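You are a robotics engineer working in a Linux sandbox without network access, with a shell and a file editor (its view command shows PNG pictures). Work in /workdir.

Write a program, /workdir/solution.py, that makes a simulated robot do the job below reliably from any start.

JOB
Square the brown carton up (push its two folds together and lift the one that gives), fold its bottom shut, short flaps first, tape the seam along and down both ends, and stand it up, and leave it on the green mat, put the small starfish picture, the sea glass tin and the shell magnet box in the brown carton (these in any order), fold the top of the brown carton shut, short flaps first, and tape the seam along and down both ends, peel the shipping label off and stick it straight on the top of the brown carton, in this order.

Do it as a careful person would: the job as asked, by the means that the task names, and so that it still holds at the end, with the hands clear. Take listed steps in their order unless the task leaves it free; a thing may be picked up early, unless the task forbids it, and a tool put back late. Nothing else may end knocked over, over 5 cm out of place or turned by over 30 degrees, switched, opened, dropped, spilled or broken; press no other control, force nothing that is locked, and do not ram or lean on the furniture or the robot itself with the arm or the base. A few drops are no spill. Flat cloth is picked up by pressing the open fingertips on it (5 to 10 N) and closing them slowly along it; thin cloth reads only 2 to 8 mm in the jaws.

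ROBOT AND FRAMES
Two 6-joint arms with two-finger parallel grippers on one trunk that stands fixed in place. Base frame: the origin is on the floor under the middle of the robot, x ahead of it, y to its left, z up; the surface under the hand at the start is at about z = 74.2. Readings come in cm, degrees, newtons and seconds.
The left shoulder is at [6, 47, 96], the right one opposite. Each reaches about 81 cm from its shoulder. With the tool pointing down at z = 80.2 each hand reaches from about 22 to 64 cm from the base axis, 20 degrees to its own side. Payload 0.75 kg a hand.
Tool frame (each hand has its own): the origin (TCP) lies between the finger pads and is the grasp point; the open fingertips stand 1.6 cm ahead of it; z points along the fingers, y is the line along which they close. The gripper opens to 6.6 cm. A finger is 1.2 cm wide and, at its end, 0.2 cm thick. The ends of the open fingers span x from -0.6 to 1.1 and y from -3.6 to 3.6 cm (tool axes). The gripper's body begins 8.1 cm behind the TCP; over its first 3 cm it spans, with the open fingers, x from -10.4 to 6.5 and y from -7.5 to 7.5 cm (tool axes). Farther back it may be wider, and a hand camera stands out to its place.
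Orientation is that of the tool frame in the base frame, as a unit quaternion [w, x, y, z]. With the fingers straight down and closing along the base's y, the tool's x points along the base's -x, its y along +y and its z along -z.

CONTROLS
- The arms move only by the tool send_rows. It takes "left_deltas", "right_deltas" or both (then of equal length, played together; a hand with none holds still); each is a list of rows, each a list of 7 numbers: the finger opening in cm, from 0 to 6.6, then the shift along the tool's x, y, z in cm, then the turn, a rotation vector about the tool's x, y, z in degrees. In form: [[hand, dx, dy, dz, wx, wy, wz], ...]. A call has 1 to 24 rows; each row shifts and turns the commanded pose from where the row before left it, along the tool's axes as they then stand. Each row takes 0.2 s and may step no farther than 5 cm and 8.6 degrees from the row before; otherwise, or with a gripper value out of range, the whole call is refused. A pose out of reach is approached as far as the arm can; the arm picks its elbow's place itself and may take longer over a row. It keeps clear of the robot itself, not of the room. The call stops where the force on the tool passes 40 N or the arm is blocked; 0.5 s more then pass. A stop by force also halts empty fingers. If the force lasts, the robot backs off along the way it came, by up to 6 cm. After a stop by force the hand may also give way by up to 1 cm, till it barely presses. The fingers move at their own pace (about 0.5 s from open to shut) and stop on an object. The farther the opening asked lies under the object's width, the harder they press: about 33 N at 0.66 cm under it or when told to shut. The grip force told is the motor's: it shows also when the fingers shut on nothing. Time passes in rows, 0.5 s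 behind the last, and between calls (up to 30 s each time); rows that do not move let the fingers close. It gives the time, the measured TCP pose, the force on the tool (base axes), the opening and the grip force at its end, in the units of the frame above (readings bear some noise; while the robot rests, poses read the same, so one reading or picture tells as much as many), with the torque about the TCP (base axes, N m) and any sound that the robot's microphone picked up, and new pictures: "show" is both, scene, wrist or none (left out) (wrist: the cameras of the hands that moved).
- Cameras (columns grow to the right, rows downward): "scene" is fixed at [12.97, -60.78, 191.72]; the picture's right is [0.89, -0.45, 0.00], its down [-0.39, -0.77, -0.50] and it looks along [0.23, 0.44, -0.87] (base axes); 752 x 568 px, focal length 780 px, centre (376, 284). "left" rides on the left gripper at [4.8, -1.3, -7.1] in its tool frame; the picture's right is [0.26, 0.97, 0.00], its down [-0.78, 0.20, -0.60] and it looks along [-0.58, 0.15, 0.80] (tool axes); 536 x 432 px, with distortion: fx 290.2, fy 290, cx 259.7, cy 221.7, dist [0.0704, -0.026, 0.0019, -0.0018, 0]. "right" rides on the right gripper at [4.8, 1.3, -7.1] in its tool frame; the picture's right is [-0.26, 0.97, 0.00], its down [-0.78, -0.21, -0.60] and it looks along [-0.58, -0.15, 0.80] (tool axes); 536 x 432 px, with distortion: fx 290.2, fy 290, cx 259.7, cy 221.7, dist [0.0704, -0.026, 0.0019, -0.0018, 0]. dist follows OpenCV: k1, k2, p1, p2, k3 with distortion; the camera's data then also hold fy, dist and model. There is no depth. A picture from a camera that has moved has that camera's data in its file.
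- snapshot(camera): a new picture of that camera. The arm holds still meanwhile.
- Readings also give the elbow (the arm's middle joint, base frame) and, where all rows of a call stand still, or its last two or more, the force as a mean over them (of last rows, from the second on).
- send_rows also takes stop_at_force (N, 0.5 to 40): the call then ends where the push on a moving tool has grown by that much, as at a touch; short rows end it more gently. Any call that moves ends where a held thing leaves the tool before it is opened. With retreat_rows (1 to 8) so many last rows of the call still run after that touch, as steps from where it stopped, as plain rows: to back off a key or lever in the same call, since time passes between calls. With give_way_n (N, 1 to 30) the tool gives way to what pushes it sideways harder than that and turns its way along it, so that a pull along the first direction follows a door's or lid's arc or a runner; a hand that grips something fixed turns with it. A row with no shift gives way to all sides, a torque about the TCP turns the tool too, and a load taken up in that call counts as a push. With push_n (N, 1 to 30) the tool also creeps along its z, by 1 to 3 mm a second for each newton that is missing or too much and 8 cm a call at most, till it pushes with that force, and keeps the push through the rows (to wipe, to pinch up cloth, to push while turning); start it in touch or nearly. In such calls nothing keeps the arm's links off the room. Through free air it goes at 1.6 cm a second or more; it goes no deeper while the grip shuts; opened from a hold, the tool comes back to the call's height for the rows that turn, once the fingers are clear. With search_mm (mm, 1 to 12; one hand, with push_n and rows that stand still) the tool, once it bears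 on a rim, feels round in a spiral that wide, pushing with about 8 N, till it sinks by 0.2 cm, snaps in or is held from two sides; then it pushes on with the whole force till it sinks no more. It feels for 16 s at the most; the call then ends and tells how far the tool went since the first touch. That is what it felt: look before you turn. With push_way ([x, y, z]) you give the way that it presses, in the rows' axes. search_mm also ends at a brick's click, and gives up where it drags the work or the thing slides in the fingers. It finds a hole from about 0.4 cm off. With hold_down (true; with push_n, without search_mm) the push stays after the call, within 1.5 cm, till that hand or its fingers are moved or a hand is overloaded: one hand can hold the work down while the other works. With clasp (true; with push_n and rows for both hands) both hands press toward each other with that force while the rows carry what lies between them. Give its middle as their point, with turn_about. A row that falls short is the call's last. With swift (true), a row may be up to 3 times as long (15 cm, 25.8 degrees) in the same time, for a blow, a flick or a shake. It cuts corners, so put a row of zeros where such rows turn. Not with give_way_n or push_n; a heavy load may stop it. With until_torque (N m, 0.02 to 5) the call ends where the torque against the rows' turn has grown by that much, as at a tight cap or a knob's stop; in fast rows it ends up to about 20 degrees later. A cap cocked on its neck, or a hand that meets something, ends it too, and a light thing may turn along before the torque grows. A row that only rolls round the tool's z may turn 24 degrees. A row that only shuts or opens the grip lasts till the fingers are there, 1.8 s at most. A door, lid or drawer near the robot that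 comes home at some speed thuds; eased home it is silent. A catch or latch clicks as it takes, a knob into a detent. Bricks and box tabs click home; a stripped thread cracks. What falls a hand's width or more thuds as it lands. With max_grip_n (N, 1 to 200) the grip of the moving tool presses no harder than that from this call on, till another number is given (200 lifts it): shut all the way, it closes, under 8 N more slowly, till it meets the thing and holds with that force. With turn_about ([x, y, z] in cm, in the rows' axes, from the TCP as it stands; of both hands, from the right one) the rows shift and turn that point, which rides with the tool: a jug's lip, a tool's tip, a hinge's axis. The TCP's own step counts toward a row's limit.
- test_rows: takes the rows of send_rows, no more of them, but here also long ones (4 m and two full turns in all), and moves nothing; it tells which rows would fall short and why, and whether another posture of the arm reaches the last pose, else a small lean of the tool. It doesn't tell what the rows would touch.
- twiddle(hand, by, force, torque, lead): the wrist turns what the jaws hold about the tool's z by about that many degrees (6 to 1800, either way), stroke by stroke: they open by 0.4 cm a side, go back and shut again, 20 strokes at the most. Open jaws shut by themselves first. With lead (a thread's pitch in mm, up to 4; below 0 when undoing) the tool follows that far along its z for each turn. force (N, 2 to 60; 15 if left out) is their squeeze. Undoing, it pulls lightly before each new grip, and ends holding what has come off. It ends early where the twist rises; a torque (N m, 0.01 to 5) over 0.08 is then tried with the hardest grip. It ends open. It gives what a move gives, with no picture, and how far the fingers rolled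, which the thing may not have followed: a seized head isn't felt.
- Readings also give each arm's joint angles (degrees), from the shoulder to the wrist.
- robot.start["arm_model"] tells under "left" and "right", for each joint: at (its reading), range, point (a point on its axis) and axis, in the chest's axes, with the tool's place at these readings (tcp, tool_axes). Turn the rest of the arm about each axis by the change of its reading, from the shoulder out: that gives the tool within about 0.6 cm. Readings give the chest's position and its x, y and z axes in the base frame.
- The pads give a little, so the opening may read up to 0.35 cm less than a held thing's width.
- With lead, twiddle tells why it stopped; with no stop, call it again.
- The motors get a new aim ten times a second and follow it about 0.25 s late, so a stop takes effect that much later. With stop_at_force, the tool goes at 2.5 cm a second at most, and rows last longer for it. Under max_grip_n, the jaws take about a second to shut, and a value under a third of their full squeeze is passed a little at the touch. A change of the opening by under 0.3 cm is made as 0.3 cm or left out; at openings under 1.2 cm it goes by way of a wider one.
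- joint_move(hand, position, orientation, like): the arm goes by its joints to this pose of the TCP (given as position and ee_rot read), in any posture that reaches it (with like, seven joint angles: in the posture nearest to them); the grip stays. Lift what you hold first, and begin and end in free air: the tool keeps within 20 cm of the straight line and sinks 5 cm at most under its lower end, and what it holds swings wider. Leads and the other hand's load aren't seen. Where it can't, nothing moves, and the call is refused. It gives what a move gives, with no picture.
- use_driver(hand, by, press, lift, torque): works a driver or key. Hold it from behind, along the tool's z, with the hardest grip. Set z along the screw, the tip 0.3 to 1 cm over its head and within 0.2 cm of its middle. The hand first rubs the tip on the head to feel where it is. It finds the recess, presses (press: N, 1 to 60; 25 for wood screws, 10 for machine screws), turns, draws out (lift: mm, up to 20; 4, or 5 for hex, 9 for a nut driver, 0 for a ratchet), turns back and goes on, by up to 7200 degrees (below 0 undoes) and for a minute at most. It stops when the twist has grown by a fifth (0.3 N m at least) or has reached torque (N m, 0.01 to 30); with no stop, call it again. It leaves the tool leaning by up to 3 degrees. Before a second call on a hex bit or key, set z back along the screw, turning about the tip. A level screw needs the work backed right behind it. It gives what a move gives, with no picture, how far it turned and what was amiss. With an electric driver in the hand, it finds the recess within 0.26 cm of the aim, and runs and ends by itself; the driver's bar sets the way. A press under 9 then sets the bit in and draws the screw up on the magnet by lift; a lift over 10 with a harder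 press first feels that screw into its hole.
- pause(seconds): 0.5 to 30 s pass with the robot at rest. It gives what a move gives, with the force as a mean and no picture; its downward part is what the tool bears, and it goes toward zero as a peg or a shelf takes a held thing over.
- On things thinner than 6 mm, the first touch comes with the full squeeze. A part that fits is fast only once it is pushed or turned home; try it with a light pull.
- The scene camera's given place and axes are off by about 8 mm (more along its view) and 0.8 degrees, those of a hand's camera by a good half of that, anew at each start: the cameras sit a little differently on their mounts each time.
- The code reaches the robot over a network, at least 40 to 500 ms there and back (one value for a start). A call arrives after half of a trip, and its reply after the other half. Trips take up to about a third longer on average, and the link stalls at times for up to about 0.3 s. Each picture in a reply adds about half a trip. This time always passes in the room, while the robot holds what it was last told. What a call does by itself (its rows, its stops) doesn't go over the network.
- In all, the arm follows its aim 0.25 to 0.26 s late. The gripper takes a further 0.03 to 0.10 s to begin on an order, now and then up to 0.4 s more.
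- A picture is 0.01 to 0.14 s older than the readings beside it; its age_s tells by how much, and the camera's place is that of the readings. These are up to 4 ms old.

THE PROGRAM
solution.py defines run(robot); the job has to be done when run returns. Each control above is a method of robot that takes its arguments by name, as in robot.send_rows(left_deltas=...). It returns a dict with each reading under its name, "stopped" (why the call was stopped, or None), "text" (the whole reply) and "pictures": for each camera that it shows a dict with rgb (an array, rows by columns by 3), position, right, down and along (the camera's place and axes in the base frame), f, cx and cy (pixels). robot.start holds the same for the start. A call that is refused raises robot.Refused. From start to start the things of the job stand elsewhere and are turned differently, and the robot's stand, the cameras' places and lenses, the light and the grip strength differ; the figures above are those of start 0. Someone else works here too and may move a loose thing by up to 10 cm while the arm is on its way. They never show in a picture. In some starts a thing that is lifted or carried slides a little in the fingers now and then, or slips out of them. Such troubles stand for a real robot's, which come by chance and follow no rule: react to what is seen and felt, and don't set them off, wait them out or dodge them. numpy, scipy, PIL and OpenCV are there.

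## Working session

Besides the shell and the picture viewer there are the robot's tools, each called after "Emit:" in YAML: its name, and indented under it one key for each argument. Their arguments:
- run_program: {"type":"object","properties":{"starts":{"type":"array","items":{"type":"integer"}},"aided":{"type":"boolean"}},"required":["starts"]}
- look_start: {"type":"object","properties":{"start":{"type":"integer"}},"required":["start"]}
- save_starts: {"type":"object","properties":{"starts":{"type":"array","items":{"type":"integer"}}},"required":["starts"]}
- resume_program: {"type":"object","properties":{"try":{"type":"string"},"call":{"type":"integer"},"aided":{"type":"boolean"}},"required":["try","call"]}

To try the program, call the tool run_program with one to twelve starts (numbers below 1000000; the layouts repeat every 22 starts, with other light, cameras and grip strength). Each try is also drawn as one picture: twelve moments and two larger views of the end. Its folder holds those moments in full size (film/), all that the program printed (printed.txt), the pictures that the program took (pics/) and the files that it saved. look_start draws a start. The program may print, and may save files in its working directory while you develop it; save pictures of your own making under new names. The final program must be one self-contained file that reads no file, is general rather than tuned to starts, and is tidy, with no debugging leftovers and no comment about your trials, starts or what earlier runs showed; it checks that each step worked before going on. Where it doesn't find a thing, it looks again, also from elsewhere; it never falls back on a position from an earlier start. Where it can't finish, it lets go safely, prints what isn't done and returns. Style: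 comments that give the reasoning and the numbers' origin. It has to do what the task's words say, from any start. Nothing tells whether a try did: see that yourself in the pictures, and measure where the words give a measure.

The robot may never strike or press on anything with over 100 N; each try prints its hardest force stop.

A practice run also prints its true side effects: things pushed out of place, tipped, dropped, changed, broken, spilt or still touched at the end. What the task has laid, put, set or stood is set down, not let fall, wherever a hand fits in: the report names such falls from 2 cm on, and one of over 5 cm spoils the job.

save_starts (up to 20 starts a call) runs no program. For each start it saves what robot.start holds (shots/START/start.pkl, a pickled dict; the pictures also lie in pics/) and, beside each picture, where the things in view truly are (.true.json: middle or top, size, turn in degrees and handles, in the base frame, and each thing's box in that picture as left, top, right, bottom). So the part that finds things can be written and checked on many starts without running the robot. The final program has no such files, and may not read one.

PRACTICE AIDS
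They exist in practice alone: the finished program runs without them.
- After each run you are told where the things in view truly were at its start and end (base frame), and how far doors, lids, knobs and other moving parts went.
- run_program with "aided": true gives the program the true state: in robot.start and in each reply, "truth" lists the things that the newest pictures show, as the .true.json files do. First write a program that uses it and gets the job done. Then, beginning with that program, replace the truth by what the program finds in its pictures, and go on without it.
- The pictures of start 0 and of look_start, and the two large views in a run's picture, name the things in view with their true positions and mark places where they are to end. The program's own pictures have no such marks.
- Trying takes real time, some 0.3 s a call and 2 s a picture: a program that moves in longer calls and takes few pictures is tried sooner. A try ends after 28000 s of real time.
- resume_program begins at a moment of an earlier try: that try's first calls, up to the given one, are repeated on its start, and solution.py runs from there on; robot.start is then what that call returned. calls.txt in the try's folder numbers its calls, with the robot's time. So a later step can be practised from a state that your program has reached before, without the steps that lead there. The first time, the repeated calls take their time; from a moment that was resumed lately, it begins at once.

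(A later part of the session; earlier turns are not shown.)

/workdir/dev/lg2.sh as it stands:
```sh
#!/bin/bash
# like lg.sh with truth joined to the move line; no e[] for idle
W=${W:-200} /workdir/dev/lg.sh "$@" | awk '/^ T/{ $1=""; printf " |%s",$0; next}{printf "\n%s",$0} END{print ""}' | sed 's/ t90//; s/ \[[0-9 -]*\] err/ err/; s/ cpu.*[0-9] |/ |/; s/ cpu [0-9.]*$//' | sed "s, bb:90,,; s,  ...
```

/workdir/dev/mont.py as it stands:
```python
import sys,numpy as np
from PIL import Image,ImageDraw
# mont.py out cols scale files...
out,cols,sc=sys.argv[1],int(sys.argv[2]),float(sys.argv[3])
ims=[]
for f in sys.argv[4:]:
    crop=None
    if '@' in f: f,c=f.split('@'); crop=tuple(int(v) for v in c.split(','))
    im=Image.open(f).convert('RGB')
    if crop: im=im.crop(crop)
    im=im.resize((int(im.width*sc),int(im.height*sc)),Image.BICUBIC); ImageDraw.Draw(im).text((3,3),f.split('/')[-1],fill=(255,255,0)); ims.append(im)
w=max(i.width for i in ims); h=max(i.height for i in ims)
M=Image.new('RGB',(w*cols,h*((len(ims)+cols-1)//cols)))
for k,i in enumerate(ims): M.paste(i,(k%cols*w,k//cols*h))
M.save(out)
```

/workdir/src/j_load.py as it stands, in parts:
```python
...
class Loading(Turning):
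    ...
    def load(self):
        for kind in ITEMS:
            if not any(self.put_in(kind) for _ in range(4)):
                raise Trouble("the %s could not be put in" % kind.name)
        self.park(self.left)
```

Emit:
run_program:
  starts: [0,1,2,3,7,10]
  aided: true

```text
start 0: the program ran to its end; ended at 550 s after 268 calls; force stops 0; side effects: order carton back bottom is still touched; order carton front bottom is still touched; picture: runs/074_start0/film.png
truly, at the start (base frame, cm): brown carton middle [41.6, -6.6, 74.4], turned -109.0 degrees; green mat top [42.8, -1.5, 74.2], turned -90.0 degrees; small starfish picture middle [30.9, 25.2, 75.6], turned -174.0 degrees; brown carton inside top [37.6, -5.3, 82.0], turned -109.0 degrees; sea glass tin middle [45.2, 34.5, 75.8], turned -127.0 degrees; shell magnet box middle [35.5, 41.8, 75.6], turned -58.0 degrees; shipping label middle [62.9, 25.7, 81.5], turned -67.0 degrees; brown carton left bottom flap middle [34.9, -0.7, 75.0], turned to 0.0 degrees (shut 90.0, open 0.0); brown carton front bottom flap middle [33.4, -3.9, 74.4], turned to 0.0 degrees (shut 90.0, open 0.0); brown carton left wall middle [42.7, -3.3, 75.0], turned to 2.0 degrees (shut 90.0, open 0.0); brown carton back bottom flap middle [28.6, -18.1, 75.3], turned to 0.0 degrees (shut 90.0, open 0.0); brown carton back wall middle [36.8, -20.8, 75.3], turned to 178.0 degrees (shut 90.0, open 0.0); brown carton left top flap middle [50.5, -5.9, 75.0], turned to 0.0 degrees (shut 90.0, open 0.0); brown carton front top flap middle [49.8, -9.4, 74.4], turned to 0.0 degrees (shut 90.0, open 0.0); brown carton right bottom flap middle [27.8, -21.5, 74.6], turned to -0.0 degrees (shut 90.0, open 0.0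); brown carton right wall middle [35.6, -24.2, 74.6], turned to 2.0 degrees (shut 90.0, open 0.0)
truly, at the end (base frame, cm): brown carton middle [34.7, -11.3, 86.6], turned -45.0 degrees; small starfish picture middle [30.9, 25.2, 75.6], turned -174.0 degrees; brown carton inside top [40.1, -5.9, 90.8], turned -45.0 degrees; sea glass tin middle [45.2, 34.5, 75.8], turned -127.0 degrees; shell magnet box middle [35.5, 41.8, 75.6], turned -58.0 degrees; shipping label middle [62.9, 25.7, 81.5], turned -67.0 degrees; brown carton left bottom flap middle [35.1, -0.9, 91.1], turned to 89.5 degrees (shut 90.0, open 0.0); brown carton left wall middle [32.5, 1.9, 86.6], turned to 87.8 degrees (shut 90.0, open 0.0); brown carton back bottom flap middle [43.3, -3.5, 92.1], turned to 79.2 degrees (shut 90.0, open 0.0); brown carton front bottom flap middle [37.4, -8.6, 91.8], turned to 83.7 degrees (shut 90.0, open 0.0); brown carton back wall middle [46.0, -0.8, 86.6], turned to 92.2 degrees (shut 90.0, open 0.0); brown carton left top flap middle [32.5, 1.9, 78.3], turned to 0.0 degrees (shut 90.0, open 0.0); brown carton right bottom flap middle [45.6, -11.2, 91.1], turned to 89.4 degrees (shut 90.0, open 0.0); brown carton back top flap middle [46.0, -0.8, 78.0], turned to -0.9 degrees (shut 90.0, open 0.0); brown carton front top flap middle [34.8, -11.2, 78.0], turned to 2.0 degrees (shut 90.0, open 0.0); brown carton right wall middle [48.2, -14.0, 86.6], turned to 87.8 degrees (shut 90.0, open 0.0)
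truly, parts that move: brown carton left bottom flap turns from 90 (shut) to 0 (open) degrees: 0 at the start, -1.1 to 144.7 on the way, 89.5 at the end; brown carton front bottom flap turns from 90 (shut) to 0 (open) degrees: 0 at the start, -5.2 to 90.3 on the way, 83.7 at the end; brown carton left wall turns from 90 (shut) to 0 (open) degrees: 2 at the start, 2 to 126.7 on the way, 87.8 at the end; brown carton back bottom flap turns from 90 (shut) to 0 (open) degrees: 0 at the start, -5.5 to 90.3 on the way, 79.2 at the end; brown carton back wall turns from 90 (shut) to 0 (open) degrees: 178 at the start, 53.3 to 178 on the way, 92.2 at the end; brown carton left top flap turns from 90 (shut) to 0 (open) degrees: 0 at the start, 0 to 0 on the way, 0 at the end; brown carton front top flap turns from 90 (shut) to 0 (open) degrees: 0 at the start, -0.4 to 4.1 on the way, 2 at the end; brown carton right bottom flap turns from 90 (shut) to 0 (open) degrees: -0 at the start, -0.9 to 144.7 on the way, 89.4 at the end

start 1: the program ran to its end; ended at 200 s after 86 calls; force stops 0; side effects: order carton back is still touched; order carton left is still touched; picture: runs/074_start1/film.png
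truly, at the start (base frame, cm): brown carton middle [46.6, -4.0, 74.4], turned -98.0 degrees; green mat top [42.8, -1.5, 74.2], turned -90.0 degrees; small starfish picture middle [38.2, 24.7, 75.7], turned 41.0 degrees; brown carton inside top [42.4, -3.4, 82.0], turned -98.0 degrees; sea glass tin middle [32.6, 38.0, 75.8], turned 125.0 degrees; shell magnet box middle [48.2, 39.5, 75.6], turned 144.0 degrees; shipping label middle [64.7, 28.0, 81.5], turned -97.0 degrees; brown carton front bottom flap middle [38.0, -2.7, 74.4], turned to 0.0 degrees (shut 90.0, open 0.0); brown carton left bottom flap middle [38.9, 0.7, 75.0], turned to 0.0 degrees (shut 90.0, open 0.0); brown carton back bottom flap middle [35.9, -17.6, 75.3], turned to 0.0 degrees (shut 90.0, open 0.0); brown carton left wall middle [47.1, -0.5, 75.0], turned to 2.0 degrees (shut 90.0, open 0.0); brown carton back wall middle [44.4, -18.8, 75.3], turned to 178.0 degrees (shut 90.0, open 0.0); brown carton right bottom flap middle [35.8, -21.1, 74.6], turned to -0.0 degrees (shut 90.0, open 0.0); brown carton right wall middle [43.9, -22.3, 74.6], turned to 2.0 degrees (shut 90.0, open 0.0); brown carton left top flap middle [55.2, -1.7, 75.0], turned to 0.0 degrees (shut 90.0, open 0.0); brown carton front top flap middle [55.1, -5.2, 74.4], turned to 0.0 degrees (shut 90.0, open 0.0)
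truly, at the end (base frame, cm): brown carton middle [41.3, -3.3, 74.5], turned -115.0 degrees; green mat top [42.8, -1.5, 74.2], turned -90.0 degrees; small starfish picture middle [38.2, 24.7, 75.7], turned 41.0 degrees; brown carton inside top [37.5, -1.6, 82.1], turned -115.0 degrees; sea glass tin middle [32.6, 38.0, 75.8], turned 125.0 degrees; shell magnet box middle [48.2, 39.5, 75.6], turned 144.0 degrees; shipping label middle [64.7, 28.0, 81.5], turned -97.0 degrees; brown carton left wall middle [42.8, -0.1, 75.1], turned to 2.0 degrees (shut 90.0, open 0.0); brown carton right wall middle [33.4, -20.1, 74.6], turned to 2.0 degrees (shut 90.0, open 0.0); brown carton back wall middle [34.9, -16.9, 75.2], turned to 178.0 degrees (shut 90.0, open 0.0); brown carton left bottom flap middle [35.3, 3.4, 75.1], turned to 0.0 degrees (shut 90.0, open 0.0); brown carton left top flap middle [50.3, -3.6, 75.1], turned to 0.0 degrees (shut 90.0, open 0.0); brown carton front bottom flap middle [33.5, 0.4, 74.5], turned to 0.1 degrees (shut 90.0, open 0.0); brown carton back bottom flap middle [27.1, -13.2, 75.2], turned to 0.0 degrees (shut 90.0, open 0.0); brown carton right top flap middle [40.9, -23.5, 74.6], turned to 0.0 degrees (shut 90.0, open 0.0); brown carton front top flap middle [49.1, -7.0, 74.5], turned to 0.0 degrees (shut 90.0, open 0.0)
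truly, parts that move: brown carton front bottom flap turns from 90 (shut) to 0 (open) degrees: 0 at the start, 0 to 0.1 on the way, 0.1 at the end; brown carton left bottom flap turns from 90 (shut) to 0 (open) degrees: 0 at the start, 0 to 0 on the way, 0 at the end; brown carton back bottom flap turns from 90 (shut) to 0 (open) degrees: 0 at the start, 0 to 0 on the way, 0 at the end; brown carton left wall turns from 90 (shut) to 0 (open) degrees: 2 at the start, 2 to 2 on the way, 2 at the end; brown carton back wall turns from 90 (shut) to 0 (open) degrees: 178 at the start, 178 to 178 on the way, 178 at the end; brown carton right bottom flap turns from 90 (shut) to 0 (open) degrees: -0 at the start, -0 to -0 on the way, 0 at the end; brown carton right wall turns from 90 (shut) to 0 (open) degrees: 2 at the start, 2 to 2 on the way, 2 at the end; brown carton left top flap turns from 90 (shut) to 0 (open) degrees: 0 at the start, 0 to 0 on the way, 0 at the end

start 2: the program ran to its end; ended at 1525 s after 738 calls; force stops 0; side effects: none; picture: runs/074_start2/film.png
truly, at the start (base frame, cm): brown carton middle [44.2, 6.6, 74.4], turned -109.0 degrees; green mat top [42.8, -1.5, 74.2], turned -90.0 degrees; small starfish picture middle [28.4, 34.5, 75.6], turned 99.0 degrees; brown carton inside top [40.2, 8.0, 82.0], turned -109.0 degrees; sea glass tin middle [62.3, 43.6, 75.8], turned 47.0 degrees; shell magnet box middle [41.6, 31.8, 75.6], turned -44.0 degrees; shipping label middle [58.6, 28.8, 81.5], turned -95.0 degrees; brown carton back bottom flap middle [31.1, -4.7, 75.3], turned to 0.0 degrees (shut 90.0, open 0.0); brown carton right bottom flap middle [30.3, -8.1, 74.6], turned to -0.0 degrees (shut 90.0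, open 0.0); brown carton front bottom flap middle [36.0, 9.5, 74.4], turned to 0.0 degrees (shut 90.0, open 0.0); brown carton back wall middle [39.2, -7.5, 75.3], turned to 178.0 degrees (shut 90.0, open 0.0); brown carton left bottom flap middle [37.6, 12.6, 75.0], turned to 0.0 degrees (shut 90.0, open 0.0); brown carton right wall middle [38.1, -10.9, 74.6], turned to 2.0 degrees (shut 90.0, open 0.0); brown carton left wall middle [45.3, 9.9, 75.0], turned to 2.0 degrees (shut 90.0, open 0.0); brown carton back top flap middle [47.4, -10.4, 75.3], turned to 0.0 degrees (shut 90.0, open 0.0); brown carton right top flap middle [45.9, -13.6, 74.6], turned to -0.0 degrees (shut 90.0, open 0.0)
truly, at the end (base frame, cm): brown carton middle [48.0, 1.9, 79.2], turned -57.0 degrees; shipping label middle [41.8, -2.1, 84.2], turned -146.0 degrees
truly, parts that move: brown carton back bottom flap turns from 90 (shut) to 0 (open) degrees: 0 at the start, -7.1 to 90.3 on the way, 90 at the end; brown carton right bottom flap turns from 90 (shut) to 0 (open) degrees: -0 at the start, -0.8 to 144.9 on the way, 89.7 at the end; brown carton front bottom flap turns from 90 (shut) to 0 (open) degrees: 0 at the start, -4 to 90.3 on the way, 90 at the end; brown carton back wall turns from 90 (shut) to 0 (open) degrees: 178 at the start, 54.7 to 178 on the way, 90.2 at the end; brown carton left bottom flap turns from 90 (shut) to 0 (open) degrees: 0 at the start, -0.9 to 145.5 on the way, 89.7 at the end; brown carton right wall turns from 90 (shut) to 0 (open) degrees: 2 at the start, 2 to 125.3 on the way, 89.8 at the end; brown carton left wall turns from 90 (shut) to 0 (open) degrees: 2 at the start, 2 to 125.3 on the way, 89.8 at the end; brown carton back top flap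 turns from 90 (shut) to 0 (open) degrees: 0 at the start, -109.4 to 90.3 on the way, 90.1 at the end

start 3: the program ran to its end; ended at 313 s after 141 calls; force stops 0; side effects: none; picture: runs/074_start3/film.png
truly, at the start (base frame, cm): green mat top [42.8, -1.5, 74.2], turned -90.0 degrees; small starfish picture middle [28.0, 27.9, 75.6], turned 35.0 degrees; brown carton inside top [42.3, -1.4, 82.0], turned -112.0 degrees; sea glass tin middle [40.2, 39.9, 75.8], turned -37.0 degrees; shell magnet box middle [47.4, 26.9, 75.6], turned 166.0 degrees; shipping label middle [67.1, 25.9, 81.5], turned -105.0 degrees; brown carton back bottom flap middle [32.5, -13.5, 75.3], turned to 0.0 degrees (shut 90.0, open 0.0); brown carton right bottom flap middle [31.5, -16.9, 74.6], turned to -0.0 degrees (shut 90.0, open 0.0); brown carton front bottom flap middle [38.2, 0.3, 74.4], turned to 0.0 degrees (shut 90.0, open 0.0); brown carton left bottom flap middle [39.9, 3.4, 75.0], turned to 0.0 degrees (shut 90.0, open 0.0); brown carton back wall middle [40.4, -16.8, 75.3], turned to 178.0 degrees (shut 90.0, open 0.0); brown carton right wall middle [39.1, -20.1, 74.6], turned to 2.0 degrees (shut 90.0, open 0.0); brown carton left wall middle [47.5, 0.3, 75.0], turned to 2.0 degrees (shut 90.0, open 0.0); brown carton back top flap middle [48.4, -20.1, 75.3], turned to 0.0 degrees (shut 90.0, open 0.0); brown carton right top flap middle [46.7, -23.2, 74.6], turned to -0.0 degrees (shut 90.0, open 0.0); label feeder middle [69.6, 25.3, 77.7], turned -105.0 degrees
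truly, at the end (base frame, cm): brown carton middle [49.4, 5.0, 74.4], turned -127.0 degrees; green mat top [42.8, -1.5, 74.2], turned -90.0 degrees; small starfish picture middle [28.0, 27.9, 75.6], turned 35.0 degrees; brown carton inside top [46.0, 7.5, 82.0], turned -127.0 degrees; sea glass tin middle [40.2, 39.9, 75.8], turned -37.0 degrees; shell magnet box middle [47.4, 26.9, 75.6], turned 166.0 degrees; shipping label middle [67.1, 25.9, 81.5], turned -105.0 degrees
truly, parts that move: brown carton back bottom flap turns from 90 (shut) to 0 (open) degrees: 0 at the start, 0 to 0.2 on the way, 0.2 at the end; brown carton right bottom flap turns from 90 (shut) to 0 (open) degrees: -0 at the start, -0.1 to 0.1 on the way, -0.1 at the end; brown carton front bottom flap turns from 90 (shut) to 0 (open) degrees: 0 at the start, 0 to 0.7 on the way, 0.3 at the end; brown carton left bottom flap turns from 90 (shut) to 0 (open) degrees: 0 at the start, -0.2 to 0 on the way, -0.2 at the end; brown carton back wall turns from 90 (shut) to 0 (open) degrees: 178 at the start, 134.9 to 178 on the way, 177.1 at the end; brown carton right wall turns from 90 (shut) to 0 (open) degrees: 2 at the start, 2 to 45.1 on the way, 2.9 at the end; brown carton left wall turns from 90 (shut) to 0 (open) degrees: 2 at the start, 2 to 45.1 on the way, 2.9 at the end; brown carton back top flap turns from 90 (shut) to 0 (open) degrees: 0 at the start, 0 to 0.1 on the way, 0.1 at the end

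start 7: the program ran to its end; ended at 182 s after 82 calls; force stops 0; side effects: none; picture: runs/074_start7/film.png
truly, at the start (base frame, cm): brown carton middle [47.6, -3.5, 74.4], turned -98.0 degrees; green mat top [47.8, -6.5, 74.2], turned -90.0 degrees; small starfish picture middle [34.0, 24.7, 75.6], turned -88.0 degrees; brown carton inside top [43.4, -2.9, 82.0], turned -98.0 degrees; sea glass tin middle [33.1, 36.7, 75.8], turned 51.0 degrees; shell magnet box middle [43.6, 24.9, 75.6], turned -105.0 degrees; shipping label middle [67.3, 18.4, 81.5], turned -74.0 degrees; brown carton left bottom flap middle [39.9, 1.1, 75.0], turned to 0.0 degrees (shut 90.0, open 0.0); brown carton back bottom flap middle [37.0, -17.1, 75.3], turned to 0.0 degrees (shut 90.0, open 0.0); brown carton front bottom flap middle [39.0, -2.3, 74.4], turned to 0.0 degrees (shut 90.0, open 0.0); brown carton right bottom flap middle [36.9, -20.7, 74.6], turned to -0.0 degrees (shut 90.0, open 0.0); brown carton left wall middle [48.1, 0.0, 75.0], turned to 2.0 degrees (shut 90.0, open 0.0); brown carton back wall middle [45.5, -18.3, 75.3], turned to 178.0 degrees (shut 90.0, open 0.0); brown carton right wall middle [45.0, -21.8, 74.6], turned to 2.0 degrees (shut 90.0, open 0.0); brown carton left top flap middle [56.2, -1.1, 75.0], turned to 0.0 degrees (shut 90.0, open 0.0); label feeder middle [69.8, 19.1, 77.7], turned -74.0 degrees
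truly, at the end (base frame, cm): green mat top [47.8, -6.5, 74.2], turned -90.0 degrees; small starfish picture middle [34.0, 24.7, 75.6], turned -88.0 degrees; brown carton inside top [43.4, -2.9, 82.0], turned -98.0 degrees; sea glass tin middle [33.1, 36.7, 75.8], turned 51.0 degrees; shell magnet box middle [43.6, 24.9, 75.6], turned -105.0 degrees; shipping label middle [67.3, 18.4, 81.5], turned -74.0 degrees; label feeder middle [69.8, 19.1, 77.7], turned -74.0 degrees
truly, parts that move: brown carton left bottom flap turns from 90 (shut) to 0 (open) degrees: 0 at the start, 0 to 0 on the way, 0 at the end; brown carton back bottom flap turns from 90 (shut) to 0 (open) degrees: 0 at the start, 0 to 0 on the way, 0 at the end; brown carton front bottom flap turns from 90 (shut) to 0 (open) degrees: 0 at the start, 0 to 0 on the way, 0 at the end; brown carton right bottom flap turns from 90 (shut) to 0 (open) degrees: -0 at the start, -0 to -0 on the way, -0 at the end; brown carton left wall turns from 90 (shut) to 0 (open) degrees: 2 at the start, 2 to 2 on the way, 2 at the end; brown carton back wall turns from 90 (shut) to 0 (open) degrees: 178 at the start, 178 to 178 on the way, 178 at the end; brown carton right wall turns from 90 (shut) to 0 (open) degrees: 2 at the start, 2 to 2 on the way, 2 at the end; brown carton left top flap turns from 90 (shut) to 0 (open) degrees: 0 at the start, 0 to 0 on the way, 0 at the end

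start 10: the program ran to its end; ended at 1015 s after 492 calls; force stops 0; side effects: order picture is still touched; picture: runs/074_start10/film.png
truly, at the start (base frame, cm): brown carton middle [47.2, -1.3, 74.4], turned -96.0 degrees; green mat top [47.8, -6.5, 74.2], turned -90.0 degrees; small starfish picture middle [47.0, 25.7, 75.6], turned -17.0 degrees; brown carton inside top [43.0, -0.9, 82.0], turned -96.0 degrees; sea glass tin middle [65.1, 40.3, 75.8], turned 73.0 degrees; shell magnet box middle [38.4, 36.3, 75.6], turned 125.0 degrees; shipping label middle [60.0, 26.4, 81.5], turned -97.0 degrees; brown carton back bottom flap middle [37.0, -15.3, 75.3], turned to 0.0 degrees (shut 90.0, open 0.0); brown carton front bottom flap middle [38.6, -0.4, 74.4], turned to 0.0 degrees (shut 90.0, open 0.0); brown carton left bottom flap middle [39.4, 3.1, 75.0], turned to 0.0 degrees (shut 90.0, open 0.0); label feeder middle [62.6, 26.0, 77.7], turned -97.0 degrees; brown carton back wall middle [45.6, -16.2, 75.3], turned to 178.0 degrees (shut 90.0, open 0.0); brown carton left wall middle [47.6, 2.2, 75.0], turned to 2.0 degrees (shut 90.0, open 0.0); brown carton back top flap middle [54.2, -17.2, 75.3], turned to 0.0 degrees (shut 90.0, open 0.0); brown carton front top flap middle [55.8, -2.3, 74.4], turned to 0.0 degrees (shut 90.0, open 0.0); brown carton left top flap middle [55.8, 1.3, 75.0], turned to 0.0 degrees (shut 90.0, open 0.0)
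truly, at the end (base frame, cm): brown carton middle [50.3, -2.9, 79.2], turned -96.0 degrees; small starfish picture middle [41.9, 0.6, 95.2], turned -55.0 degrees; brown carton inside top [42.6, -2.1, 75.0], turned -96.0 degrees; sea glass tin middle [65.1, 40.3, 75.8], turned 73.0 degrees; shell magnet box middle [38.4, 36.3, 75.6], turned 125.0 degrees; shipping label middle [59.8, 27.5, 81.5], turned -103.0 degrees; brown carton left top flap middle [43.7, 8.2, 87.4], turned to 8.8 degrees (shut 90.0, open 0.0); brown carton back top flap middle [31.5, -1.4, 85.5], turned to -66.9 degrees (shut 90.0, open 0.0); brown carton front top flap middle [53.7, -3.2, 85.6], turned to -64.5 degrees (shut 90.0, open 0.0); brown carton right top flap middle [41.5, -13.5, 87.4], turned to 0.0 degrees (shut 90.0, open 0.0); brown carton left wall middle [43.7, 8.8, 79.2], turned to 88.6 degrees (shut 90.0, open 0.0); brown carton right wall middle [41.5, -13.5, 79.2], turned to 88.6 degrees (shut 90.0, open 0.0); brown carton back bottom flap middle [38.8, -2.1, 74.4], turned to 90.0 degrees (shut 90.0, open 0.0); brown carton front bottom flap middle [46.5, -2.5, 74.4], turned to 90.1 degrees (shut 90.0, open 0.0); brown carton right bottom flap middle [41.8, -9.6, 74.8], turned to 89.8 degrees (shut 90.0, open 0.0); label feeder middle [62.3, 26.9, 77.7], turned -103.0 degrees
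truly, parts that move: brown carton back bottom flap turns from 90 (shut) to 0 (open) degrees: 0 at the start, -5.2 to 90.3 on the way, 90 at the end; brown carton front bottom flap turns from 90 (shut) to 0 (open) degrees: 0 at the start, -0.3 to 90.3 on the way, 90.1 at the end; brown carton left bottom flap turns from 90 (shut) to 0 (open) degrees: 0 at the start, -0.4 to 143.2 on the way, 89.8 at the end; brown carton back wall turns from 90 (shut) to 0 (open) degrees: 178 at the start, 54.2 to 178 on the way, 91.4 at the end; brown carton left wall turns from 90 (shut) to 0 (open) degrees: 2 at the start, 2 to 125.8 on the way, 88.6 at the end; brown carton back top flap turns from 90 (shut) to 0 (open) degrees: 0 at the start, -112.4 to 2.4 on the way, -66.9 at the end; brown carton front top flap turns from 90 (shut) to 0 (open) degrees: 0 at the start, -108.6 to 6.8 on the way, -64.5 at the end; brown carton left top flap turns from 90 (shut) to 0 (open) degrees: 0 at the start, 0 to 8.8 on the way, 8.8 at the end
```

```bash
cd /workdir; ls runs | tail -8; for r in $(ls runs | tail -6); do echo "#### $r"; grep -h '^==' runs/$r/log.txt | tail -1; tail -4 runs/$r/log.txt | cut -c1-200; done
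```

```text
072_start15
073_start15
074_start0
074_start1
074_start10
074_start2
074_start3
074_start7
#### 074_start0
== tape call 259 t 535
  File "solution.py", line 1379, in find_gun_in_hand
    raise Trouble("the tape gun has slipped out")
<run_path>.Trouble: the tape gun has slipped out

#### 074_start1
== square call 72 t 172
  File "solution.py", line 398, in play
    raise Shortfall("a pose was out of reach")
<run_path>.Shortfall: a pose was out of reach

#### 074_start10
== load call 419 t 894
  File "solution.py", line 409, in go
    raise Trouble("the path is out of the %s arm's range" % arm.name)
<run_path>.Trouble: the path is out of the left arm's range

#### 074_start2
== end call 738 t 1525
   carton [41.9 -1.4] turn -56.4 skew 90 [90 90 90 90] err [0.3 0.9] turn 0.6 skew 0 agree 0.91 misfit 8062 cpu 0.5
    T  C[48.0, 1.9, 79.2] y-57 t90
   label on top [ 42.1  -1.  -55.4] 0.95
== end call 738 t 1525
#### 074_start3
== stand call 141 t 313
  File "solution.py", line 458, in travel
    raise Trouble("the path is out of the %s arm's range" % arm.name)
<run_path>.Trouble: the path is out of the left arm's range

#### 074_start7
== survey call 64 t 139
  File "solution.py", line 1043, in survey
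    raise Trouble("the %s was not found" % kind.name)
<run_path>.Trouble: the shipping label was not found
```

```bash
cd /workdir && for r in 0 1 2 3 7 10; do d=runs/074_start$r; echo $r $(stat -c '%y' $d/ck_0.pkl | cut -c12-19) $(stat -c '%y' $d/log.txt | cut -c12-19) $(stat -c '%y' $d/film.png | cut -c12-19) $(ls $d/pics | wc -l); done; stat -c '%y' solution.py; ls -la --time-style=full-iso runs/074_start2 | cut -c30-120; cat dev/lg.sh; grep -h '^==' runs/074_start2/log.txt
```

```text
0 16:18:34 16:30:27 00:00:00 78
1 16:18:37 16:22:18 00:00:00 38
2 16:19:06 16:52:32 00:00:00 154
3 16:18:34 16:25:24 00:00:00 56
7 16:18:36 16:22:17 00:00:00 42
10 16:19:08 16:39:36 00:00:00 126
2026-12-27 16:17:49.157405473 +0000

4096 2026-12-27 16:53:46.852996001 +0000 .
4096 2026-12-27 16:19:07.737089372 +0000 ..
5992 1970-01-01 00:00:00.000000000 +0000 calls.txt
7167 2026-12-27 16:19:06.781089415 +0000 ck_0.pkl
1857 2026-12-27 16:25:03.069036702 +0000 ck_139.pkl
1894 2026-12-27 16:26:06.372505880 +0000 ck_159.pkl
5185 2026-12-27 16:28:21.069384164 +0000 ck_206.pkl
5099 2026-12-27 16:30:09.081427529 +0000 ck_251.pkl
5502 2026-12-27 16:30:29.067761277 +0000 ck_262.pkl
5501 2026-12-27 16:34:02.989366141 +0000 ck_322.pkl
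4993 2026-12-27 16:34:57.925693619 +0000 ck_339.pkl
5379 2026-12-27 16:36:58.966585243 +0000 ck_415.pkl
5155 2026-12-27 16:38:33.369037025 +0000 ck_448.pkl
4646 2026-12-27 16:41:22.696169269 +0000 ck_523.pkl
4517 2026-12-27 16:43:46.985022941 +0000 ck_570.pkl
4892 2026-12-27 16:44:26.672754788 +0000 ck_584.pkl
4961 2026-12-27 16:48:17.458813547 +0000 ck_636.pkl
4855 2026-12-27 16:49:03.277129417 +0000 ck_649.pkl
5357 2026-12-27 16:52:32.620246504 +0000 ck_738.pkl
1035 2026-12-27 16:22:02.977833952 +0000 ck_76.pkl
2050 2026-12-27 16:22:58.529873305 +0000 ck_93.pkl
4096 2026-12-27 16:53:46.696996008 +0000 film
0460 1970-01-01 00:00:00.000000000 +0000 film.png
2689 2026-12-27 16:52:32.620246504 +0000 log.txt
4141 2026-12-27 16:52:32.408999344 +0000 looks.pkl
4096 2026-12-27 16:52:32.240875907 +0000 pics
   0 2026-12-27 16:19:05.933089453 +0000 printed.txt
0882 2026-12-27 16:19:05.590219888 +0000 solution.py
#!/bin/bash
# compact log: lg.sh run [from-step] ; Q=1 drops move lines
D=$(ls -d /workdir/runs/$1* | head -1)
sed "s/'//g; s/: /:/g; s/, /,/g; s/  */ /g; s/\[ /[/g; s/ \]/]/g; s/-0\. /0 /g; s/-0\.\]/0]/g; s/\([0-9]\)\. /\1 /g; s/\([0-9]\)\.\]/\1]/g; s/\[0 0 0 0\] //" $D/log.txt | awk -v s="$2" -v e="$3" 's==""{p=1} $1=="=="&&$2==s{p=1} p; e!=""&&$1=="=="&&$2==e{exit}' | { if [ -n "$Q" ]; then grep -v '^[0-9]* [lr]\['; else cat; fi; } | cut -c1-${W:-170}
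== start call 0 t 0
== survey call 76 t 173
== square call 93 t 213
== stand call 139 t 304
== calib call 159 t 345
== fold call 206 t 456
== gun call 251 t 562
== tape call 262 t 582
== back call 322 t 694
== turn call 339 t 737
== spread call 415 t 865
== load call 448 t 944
== fold2 call 523 t 1086
== gun2 call 570 t 1199
== tape2 call 584 t 1222
== back2 call 636 t 1326
== look2 call 649 t 1358
== label call 649 t 1358
== end call 738 t 1525
```

```bash
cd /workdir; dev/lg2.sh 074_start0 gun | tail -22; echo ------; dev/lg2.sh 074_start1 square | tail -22
```

```text
== gun call 242 t 500
 spot tape gun 0.83 [48.1 -40.7] 26 err [-0.6 -0.4] -0
251 r[46 -44 78.2] e[0 0 0.2] F[1 -1 2] g5 | bt:-3 ft:4 lw:88 C[34.5,-11.4,86.6] y-45
255 r[46.2 -43.5 75.2] e[0.3 -0.1 0.1] F[1 -1 1] g5
257 r[45.9 -43.3 75] e[0 0 -0.1] F[1 -1 5] g2.2
258 STOP stopped in row 20 (right hand):the held thing left the tool; the commanded pose is now the measured one
258 r[64.7 -41.6 85.8] e[0 0.3 0.4] F[-1 0 0] g0 | bb:87 bt:-2 fb:89 ft:3 lw:88 C[34.6,-11.4,86.6] y-45 G[5.0 -3.5 -22.0] tw-43,52
259 r[64.7 -41.6 86] e[0 0.4 0.5] F[-1 0 0] g0 | bb:86 fb:88 ft:2 lw:88 C[34.7,-11.3,86.6] y-45 G[5.0 -3.7 -22.0] tw-43,52
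== tape call 259 t 535
 find_gun_in_hand raised the tape gun has slipped out
 File "solution.py",line 1846,in h
 try:r=f(s,*a,**k)
 File "solution.py",line 1379,in find_gun_in_hand
 raise Trouble("the tape gun has slipped out")
<run_path>.Trouble:the tape gun has slipped out

------

== square call 72 t 172
 carton [45.5 -11.7] turn -98.2 skew 3 err [-0.1 -0.3] turn -0.2 skew 1 agree 0.98 misfit 1103 | lw:2 C[46.6,-4.0,74.4] y-98 t0
81 l[47.1 -1.8 81.6] e[0.2 0 0.5] F[-2 3 0] g0 r[43.7 -22.7 81.2] e[-0.2 -0.1 0.1] F[1 1 0] g0
82 l[47 -1.6 75.6] e[0.1 0.2 0.5] F[-4 5 7] g0 r[43.8 -22.9 75.6] e[-0.1 -0.3 0.5] F[-6 -3 11] g0 | lw:2 C[46.6,-4.0,74.5] y-98 t1
83 l[47.1 -1.7 75.6] e[0.2 0.1 0.5] F[-2 4 11] g0 r[44 -22.9 75.6] e[0.1 -0.3 0.5] F[-5 -3 19] g0 | lw:2 C[46.7,-4.0,74.5] y-98 t1
84 !! right hand out of reach,approached as far as the arm can:row 16 (row 16:the arm cant take that pose from this posture; short by 0.7 cm and 1.0 degrees)
84 l[42.6 -1.1 75.6] e[0.6 0.3 0.5] F[5 -5 4] g0 r[32.9 -20.1 75.7] e[1.4 -0.6 0.6] F[6 1 8] g0 | lw:2 C[41.4,-3.3,74.5] y-115 t1
 File "solution.py",line 410,in go
 self.play(tracks,**options)
 File "solution.py",line 398,in play
 raise Shortfall("a pose was out of reach")
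<run_path>.Shortfall:a pose was out of reach
```

```bash
cd /workdir && dev/lg2.sh 074_start3 square | cut -c1-190
```

```text
== square call 97 t 223
 carton [43.6 -9.7] turn -111.4 skew 5 err [0.3 0.3] turn 0.6 skew 3 agree 0.98 misfit 1232 | lw:2 C[46.1,-3.0,74.4] y-112 t0
106 l[47.6 -0.4 81.7] e[0.3 0 0.6] F[-1 2 -1] g0 r[39.8 -19.6 81.4] e[0.2 0.4 0.3] F[2 1 -1] g0
107 l[47.4 -0.5 75.8] e[0.1 -0.1 0.7] F[-2 5 7] g0 r[39.7 -19.9 75.7] e[0.1 0.1 0.6] F[-8 -6 14] g0 | lw:2 C[46.2,-3.0,74.6] y-113 t1
108 l[47.5 -0.5 75.8] e[0.3 -0.1 0.7] F[-2 2 11] g0 r[39.9 -19.8 75.7] e[0.2 0.1 0.6] F[-5 -6 19] g0 | lw:2 C[46.4,-2.9,74.7] y-113 t2
109 l[42.7 -1.1 75.6] e[0.7 0.2 0.5] F[4 -3 3] g0 r[32.3 -19.2 75.9] e[0.8 0.3 0.8] F[4 0 6] g0 | lw:2 C[41.2,-3.6,74.5] y-120 t1
110 !! right hand out of reach,approached as far as the arm can:row 2 (row 2:the arm cant take that pose from this posture; short by 0.5 cm and 1.0 degrees)
110 l[42.2 -1.3 75.7] e[0.2 0 -0.2] F[3 -3 0] g0 r[31.8 -19.3 75.8] e[0.3 0.3 -0.1] F[2 2 0] g0 | lw:2 C[40.8,-3.6,74.5] y-120 t1
113 l[41.7 -1.1 80] e[-0.3 0.2 -1.1] F[0 0 -2] g0 r[31.2 -19.7 80.4] e[-0.3 -0.2 -0.7] F[0 -1 -2] g0 | lw:2 C[40.7,-3.5,74.4] y-120 t0
 carton [37.4 -9.9] turn -119.1 skew 5 err [0.4 0.1] turn 0.9 skew 3 agree 0.98 misfit 1697
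 carton [37.4 -9.9] turn -119.2 skew 5 err [0.4 0.1] turn 0.8 skew 3 agree 0.99 misfit 1774
123 l[47.3 8.2 81.1] e[0 0.1 -0.1] F[1 -1 -1] g0 r[27.2 -28.1 80.9] e[0 -0.1 0.1] F[1 2 -1] g0
124 l[46.9 7.8 75.7] e[-0.2 0.3 0] F[-2 1 1] g0 r[27.3 -27.7 76] e[-0.2 -0.1 0.2] F[-1 -2 2] g0
126 l[47.1 7.5 74.3] e[0.1 0.1 0.1] F[-7 9 8] g0 r[27.6 -27.3 74.8] e[0 0 0] F[-1 -1 2] g0
127 l[47.1 7.4 74.2] e[0.6 0.9 0] F[-4 11 11] g0 r[28.1 -26.3 74.7] e[-0.1 0 -0.1] F[-2 -2 1] g0
128 l[46.8 6.5 74.2] e[0.2 0 0] F[6 20 8] g0 r[28.4 -25.9 74.8] e[0.2 0.3 0] F[-11 -19 1] g0 | lw:2 C[40.8,-3.4,74.4] y-120 t0
129 l[46.8 6.5 74.2] e[0.3 0.1 0] F[5 22 9] g0 r[28.5 -25.8 76.4] e[0.1 0 -0.4] F[-10 -22 -1] g0 | lw:2 C[40.9,-3.4,74.9] y-120 t3
130 l[47.2 6.8 74.2] e[0.7 0.4 0] F[2 7 7] g0 r[29.5 -24.3 80.9] e[0 -0.4 -0.3] F[-1 -7 0] g0 | lw:26 C[41.2,-3.2,74.4] y-120 t0
131 l[46.8 6.5 74.3] e[0.3 0 0.1] F[-1 2 0] g0 r[35 -13.7 88.7] e[-0.2 -0.1 -0.1] F[-2 -3 0] g0 | lw:40 C[41.3,-2.7,79.1] y-120 t25
132 l[46.8 6.6 74.3] e[0.4 0.2 0.1] F[-4 4 2] g0 r[35.7 -12.8 88.7] e[-0.2 -0.3 -0.3] F[-5 -8 3] g0 | lw:45 C[41.5,-2.6,79.1] y-119 t25
133 l[44.5 2.9 86.5] e[0.2 0.2 -0.7] F[-2 2 -2] g0 r[35.8 -12.7 89.1] e[0 -0.1 -0.1] F[0 0 2] g0 | lw:29 C[39.5,-5.9,92.3] y-119 t31
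134 !! heard:thud
134 l[45.8 5.1 81.6] e[0.1 0 0.1] F[-1 1 3] g0 r[35.6 -12.8 88.8] e[-0.1 -0.1 -0.4] F[-2 -1 -2] g0 | lw:4 C[48.3,5.2,79.0] y-123 t25
135 l[47.8 8.6 78.7] e[0.1 0 -0.2] F[4 -2 -2] g0 r[32.4 -18.4 91.1] e[-0.1 0.2 -0.1] F[2 2 -2] g0 | lw:3 C[49.4,5.0,74.4] y-127 t0
136 l[48.4 9.8 81.9] e[0 0 -0.3] F[2 -1 -1] g0 r[30.7 -21.2 93] e[-0.2 0.2 -0.2] F[2 2 -1] g0
 carton [42.5 -5.9] turn -125.6 skew 99 err [-2.4 -4.9] turn 1.4 skew 96 agree 0.87 misfit 14429 | C[49.4,5.0,74.4] y-127 t0
== stand call 141 t 313
 File "solution.py",line 1838,in g
 try:return f(s,*a,**k)
 File "solution.py",line 458,in travel
 raise Trouble("the path is out of the %s arms range" % arm.name)
<run_path>.Trouble:the path is out of the left arms range
```

View /workdir/runs/074_start0/film.png

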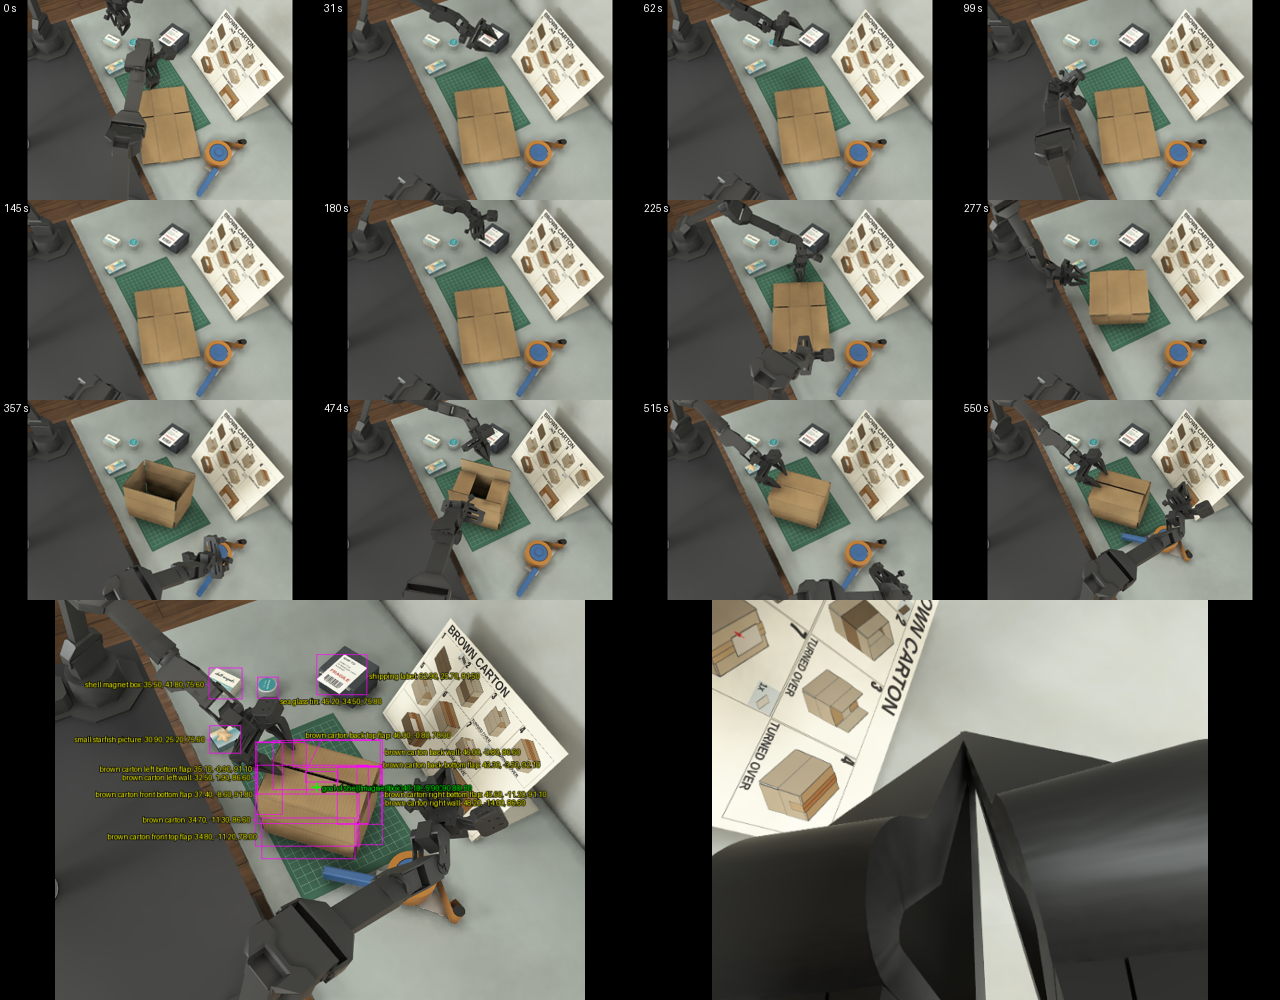

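```bash
cd /workdir && ls runs/074_start0/pics | tail -12; tail -30 runs/074_start0/calls.txt; grep -n "spot tape" runs/074_start*/log.txt; python3 - <<'E'
import pickle,glob
for r in (0,):
    c=pickle.load(open(f'runs/074_start{r}/ck_259.pkl','rb')); print(c[3]['blue tape gun'])
    c=pickle.load(open(f'runs/074_start{r}/ck_242.pkl','rb')); print(c[3]['blue tape gun'])
E
```

```text
227_scene.json
227_scene.png
236_scene.json
236_scene.png
264_scene.json
264_scene.png
271_scene.json
271_scene.png
288_right.json
288_right.png
307_scene.json
307_scene.png
239 494.1 s send_rows
240 496.4 s send_rows
241 498.6 s send_rows
242 500.1 s send_rows
243 505.5 s send_rows
244 510.5 s send_rows
245 514.5 s send_rows
246 515.5 s send_rows
247 516.5 s send_rows
248 517.5 s send_rows
249 518.5 s pause
250 518.6 s snapshot
251 521.7 s send_rows
252 522.7 s send_rows
253 523.6 s send_rows
254 524.6 s send_rows
255 526.2 s send_rows
256 527.2 s send_rows
257 528.6 s send_rows
258 533.8 s send_rows
259 534.6 s send_rows
260 541.0 s send_rows
261 542.2 s send_rows
262 543.1 s joint_move
263 544.0 s send_rows
264 545.1 s joint_move
265 548.1 s send_rows
266 549.1 s send_rows
267 550.2 s pause
268 550.2 s snapshot
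runs/074_start0/log.txt:15:   spot tape gun 0.96 [ 48.3 -40.6] 26 err [-0.4 -0.3] 0
runs/074_start0/log.txt:116:   spot tape gun 0.83 [ 48.1 -40.7] 26 err [-0.6 -0.4] -0
runs/074_start1/log.txt:15:   spot tape gun 0.97 [ 45.8 -38.7] -0 err [-0.2 -0. ] 1
runs/074_start10/log.txt:15:   spot tape gun none 0.33
runs/074_start10/log.txt:16:   spot tape gun 0.87 [ 62.2 -41.6] 1 err [0.5 0.7] 1
runs/074_start10/log.txt:119:   spot tape gun 0.82 [ 62.2 -41.6] 1 err [0.5 0.7] 1
runs/074_start2/log.txt:19:   spot tape gun none 0.76
runs/074_start2/log.txt:20:   spot tape gun 0.90 [ 50.2 -38.2] 17 err [0.4 0.9] 0
runs/074_start2/log.txt:125:   spot tape gun 0.81 [ 50.2 -38.5] 17 err [0.4 0.6] -0
runs/074_start2/log.txt:405:   spot tape gun 0.79 [ 50.1 -38.3] 20 err [0.3 0.6] 1
runs/074_start3/log.txt:32:   spot tape gun 0.98 [ 41.6 -39.8] 11 err [0.  0.3] 1
{'name': 'blue tape gun', 'centre': [47.2, -28.1, 76.9], 'size': [30.7, 12.5, 5.8], 'yaw': -40.0, 'tilt': 0, 'foot_top_z': [74.0, 79.8], 'handles': [[38.9, -23.4, 76.9]]}
{'name': 'blue tape gun', 'centre': [48.7, -40.3, 76.9], 'size': [30.7, 12.5, 5.8], 'yaw': 26.0, 'tilt': 0, 'foot_top_z': [74.0, 79.8], 'handles': [[41.0, -45.9, 76.9]]}
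```

```bash
cd /workdir && dev/lg2.sh 074_start7 survey | grep -v "picture\|magnet\|tin"; dev/lg2.sh 074_start10 spread | cut -c1-170; ls runs/074_start7/pics/*left.png | tail -7; python3 dev/mont.py /tmp/m.png 3 0.75 $(ls runs/074_start7/pics/*left.png | tail -6)
```

```text
== survey call 64 t 139
 spot shipping label none 0.43
 spot shipping label none 0.37
 spot shipping label none 0.43
 spot shipping label none 0.44
 spot shipping label none 0.46
 spot shipping label none 0.43
 File "solution.py",line 1902,in survey
 def survey():j.survey(L,ITEMS+(LABEL,)); j.park(L); j.survey(R,(GUN,)); j.park(R)
 File "solution.py",line 1043,in survey
 raise Trouble("the %s was not found" % kind.name)
<run_path>.Trouble:the shipping label was not found


== spread call 390 t 819
 carton [41.9 1.9] turn -86.1 skew 90 err [0.0 0.5] turn -0.1 skew 1 agree 0.97 misfit 702 | C[49.4,2.1,79.2] y-86
400 l[49 3.5 94] e[-0.2 0.1 -0.2] F[6 -4 0] g4.5 r[34.7 0.1 94.1] e[0.1 -0.3 0] F[1 1 0] g4.5
401 l[49.1 3.4 90.1] e[0 0 0.4] F[1 0 2] g4.5 r[34.6 0.3 89.7] e[0 -0.1 0] F[0 0 2] g4.5
404 l[49.3 3.4 89.8] e[0.1 -0.1 0.1] F[-4 3 1] g0.3 r[34.6 0.2 89.2] e[0 -0.2 -0.5] F[0 -2 1] g0.3 | bt:2 ft:2 C[49.4,2.1,79.2] y-86
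405 l[49.5 3.4 89.9] e[0.1 -0.2 0.2] F[5 -5 3] g0.3 r[34.8 0.3 89.5] e[-0.1 -0.1 -0.2] F[-5 -3 0] g0.3 | bt:2 ft:3 C[49.5,2.2,79.2] y-86 t89
406 l[51.1 3.1 89.7] e[-0.9 -0.8 0.3] F[-14 1 3] g0.78 r[33.3 -0.3 89.2] e[1 -0.4 -0.2] F[11 4 -1] g0.78 | bt:-11 ft:-13 C[49.5,1.6,79.2] y-87
407 l[53.3 3.3 89] e[-0.8 -0.8 0.6] F[-15 3 7] g1.7 r[31.4 -0.4 88.8] e[1.3 -0.3 0.4] F[12 5 2] g1.7 | bt:-29 ft:-34 C[49.5,1.7,79.2] y-87
408 l[55.7 3.8 86.6] e[0 -0.4 1] F[2 -6 6] g3.2 r[28.3 -0.2 85.8] e[-0.2 0 0.1] F[-4 -4 8] g3.2 | bt:-79 ft:-75 C[49.1,1.7,79.2] y-87
409 l[54.1 4.2 83.7] e[0.2 0.2 0.2] F[-1 1 5] g0 r[30.1 0.1 83.6] e[-0.1 0.1 0.1] F[0 2 7] g0.04 | bt:-103 ft:-102 C[49.3,1.8,79.2] y-87
410 l[54.1 4.1 83.5] e[0.2 0.1 0.1] F[0 0 6] g0 r[30.1 0 83.3] e[-0.1 0.1 -0.1] F[0 2 6] g0.07 | bt:-107 ft:-104 C[49.2,1.8,79.2] y-87
412 l[48.9 3.7 89.3] e[0.2 0.1 -0.4] F[5 -4 -1] g0 r[35.5 0.2 89.5] e[0.1 -0.2 -0.2] F[-4 -3 0] g0.07 | bt:-67 ft:-65 C[49.2,1.8,79.2] y-87
413 l[48.8 3.8 95.1] e[0 0.2 -0.5] F[0 1 -1] g0 r[35.7 0.2 95.2] e[0.2 -0.2 -0.4] F[0 0 -1] g0.07
 carton [41.8 1.7] turn -86.5 skew 90 err [0.2 0.5] turn 0.5 skew 1 agree 0.96 misfit 1224 | C[49.2,1.8,79.2] y-87
== load call 419 t 894
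 spot starfish picture 0.78 [46.7 26.5] -17 err [-0.3 0.8] -0
427 l[47.1 26.5 79.1] e[0 0.1 0] F[3 -2 0] g6.6 | bt:-67 ft:-65 C[49.2,1.8,79.2] y-87
428 l[46.8 26.5 75.5] e[0.1 0 0.4] F[1 0 2] g6.6
430 l[46.7 26.6 74.9] e[0 0.1 -0.2] F[1 0 6] g5.1
431 l[46.2 26.7 76.4] e[-0.5 0.2 -0.7] F[-1 0 -2] g5.1
432 l[46.5 26.5 82.4] e[-0.2 0 -0.7] F[0 0 -2] g5.1
433 !! heard:thud
433 STOP stopped in row 5 (left hand):the held thing left the tool; the commanded pose is now the measured one
439 l[41.8 1.8 95.5] e[0 0.2 -0.5] F[4 -4 1] g1 | bt:-67 ft:-65 C[49.2,1.8,79.2] y-87
440 l[41.8 1.9 95.4] e[0 0.2 -0.5] F[3 -2 1] g1
 spot starfish picture none 0.68
 spot starfish picture none 0.61
 spot starfish picture none 0.60
 spot starfish picture 0.73 [51.4 19.6] -17 err [-0.5 1] -0
 spot starfish picture 0.69 [51.5 19.2] -20 err [-0.4 0.6] -3
459 l[48.9 19.6 77.7] e[-0.8 0.5 -1] F[-2 3 1] g6.6 | bt:-67 ft:-64 lt:9 C[50.3,-2.9,79.2] y-96
463 l[51.5 19.2 75.5] e[0 0.1 0.4] F[-3 2 1] g6.6
466 l[51.6 19.3 75] e[0 0.1 -0.1] F[-3 3 1] g5.5
467 l[51.5 19.4 76.5] e[0 0.2 -0.6] F[2 -1 -3] g5.4
468 STOP stopped in row 4 (left hand):the held thing left the tool; the commanded pose is now the measured one
468 l[51.5 19.3 82.6] e[-0.1 0.1 -0.5] F[-1 0 0] g0.63
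469 l[51.4 19.3 82.4] e[-0.1 0.1 -0.7] F[4 -2 -1] g0
471 l[41.7 1.6 95.9] e[-0.1 -0.1 0] F[-4 5 -2] g1 | bt:-67 ft:-64 lt:9 C[50.3,-2.9,79.2] y-96
472 l[41.7 1.6 96] e[-0.1 -0.1 0.1] F[-4 5 -2] g1
 spot starfish picture 0.78 [51.3 19.5] -16 err [-0.4 0.8] -2
478 l[50.7 19.4 79.1] e[-0.2 -0.2 0.1] F[-3 1 0] g6.6 | bt:-67 ft:-64 lt:9 C[50.3,-2.9,79.2] y-96
480 l[51.3 18.8 75.6] e[0 -0.6 0.5] F[-3 -2 4] g6.5
484 l[51 19.7 74.7] e[-0.4 0.2 -0.4] F[2 -9 7] g5.1
485 l[50.9 20.3 76.2] e[-0.5 0.8 -0.9] F[2 -6 0] g5.1
486 l[50.7 20.7 81.2] e[-0.6 1.2 -1.9] F[0 -4 -4] g5.1
 carton [42.9 -1.9] turn -95.4 skew 90 err [0.2 0.4] turn 0.6 skew 1 agree 0.96 misfit 676 | bt:-67 ft:-64 lt:9 C[50.3,-2.9,79.2] y-96
 File "solution.py",line 1630,in put_in
 self.go({left:path[:3]},1.2)
 File "solution.py",line 409,in go
 raise Trouble("the path is out of the %s arms range" % arm.name)
<run_path>.Trouble:the path is out of the left arms range

runs/074_start7/pics/042_left.png
runs/074_start7/pics/088_left.png
runs/074_start7/pics/091_left.png
runs/074_start7/pics/095_left.png
runs/074_start7/pics/099_left.png
runs/074_start7/pics/102_left.png
runs/074_start7/pics/106_left.png
```

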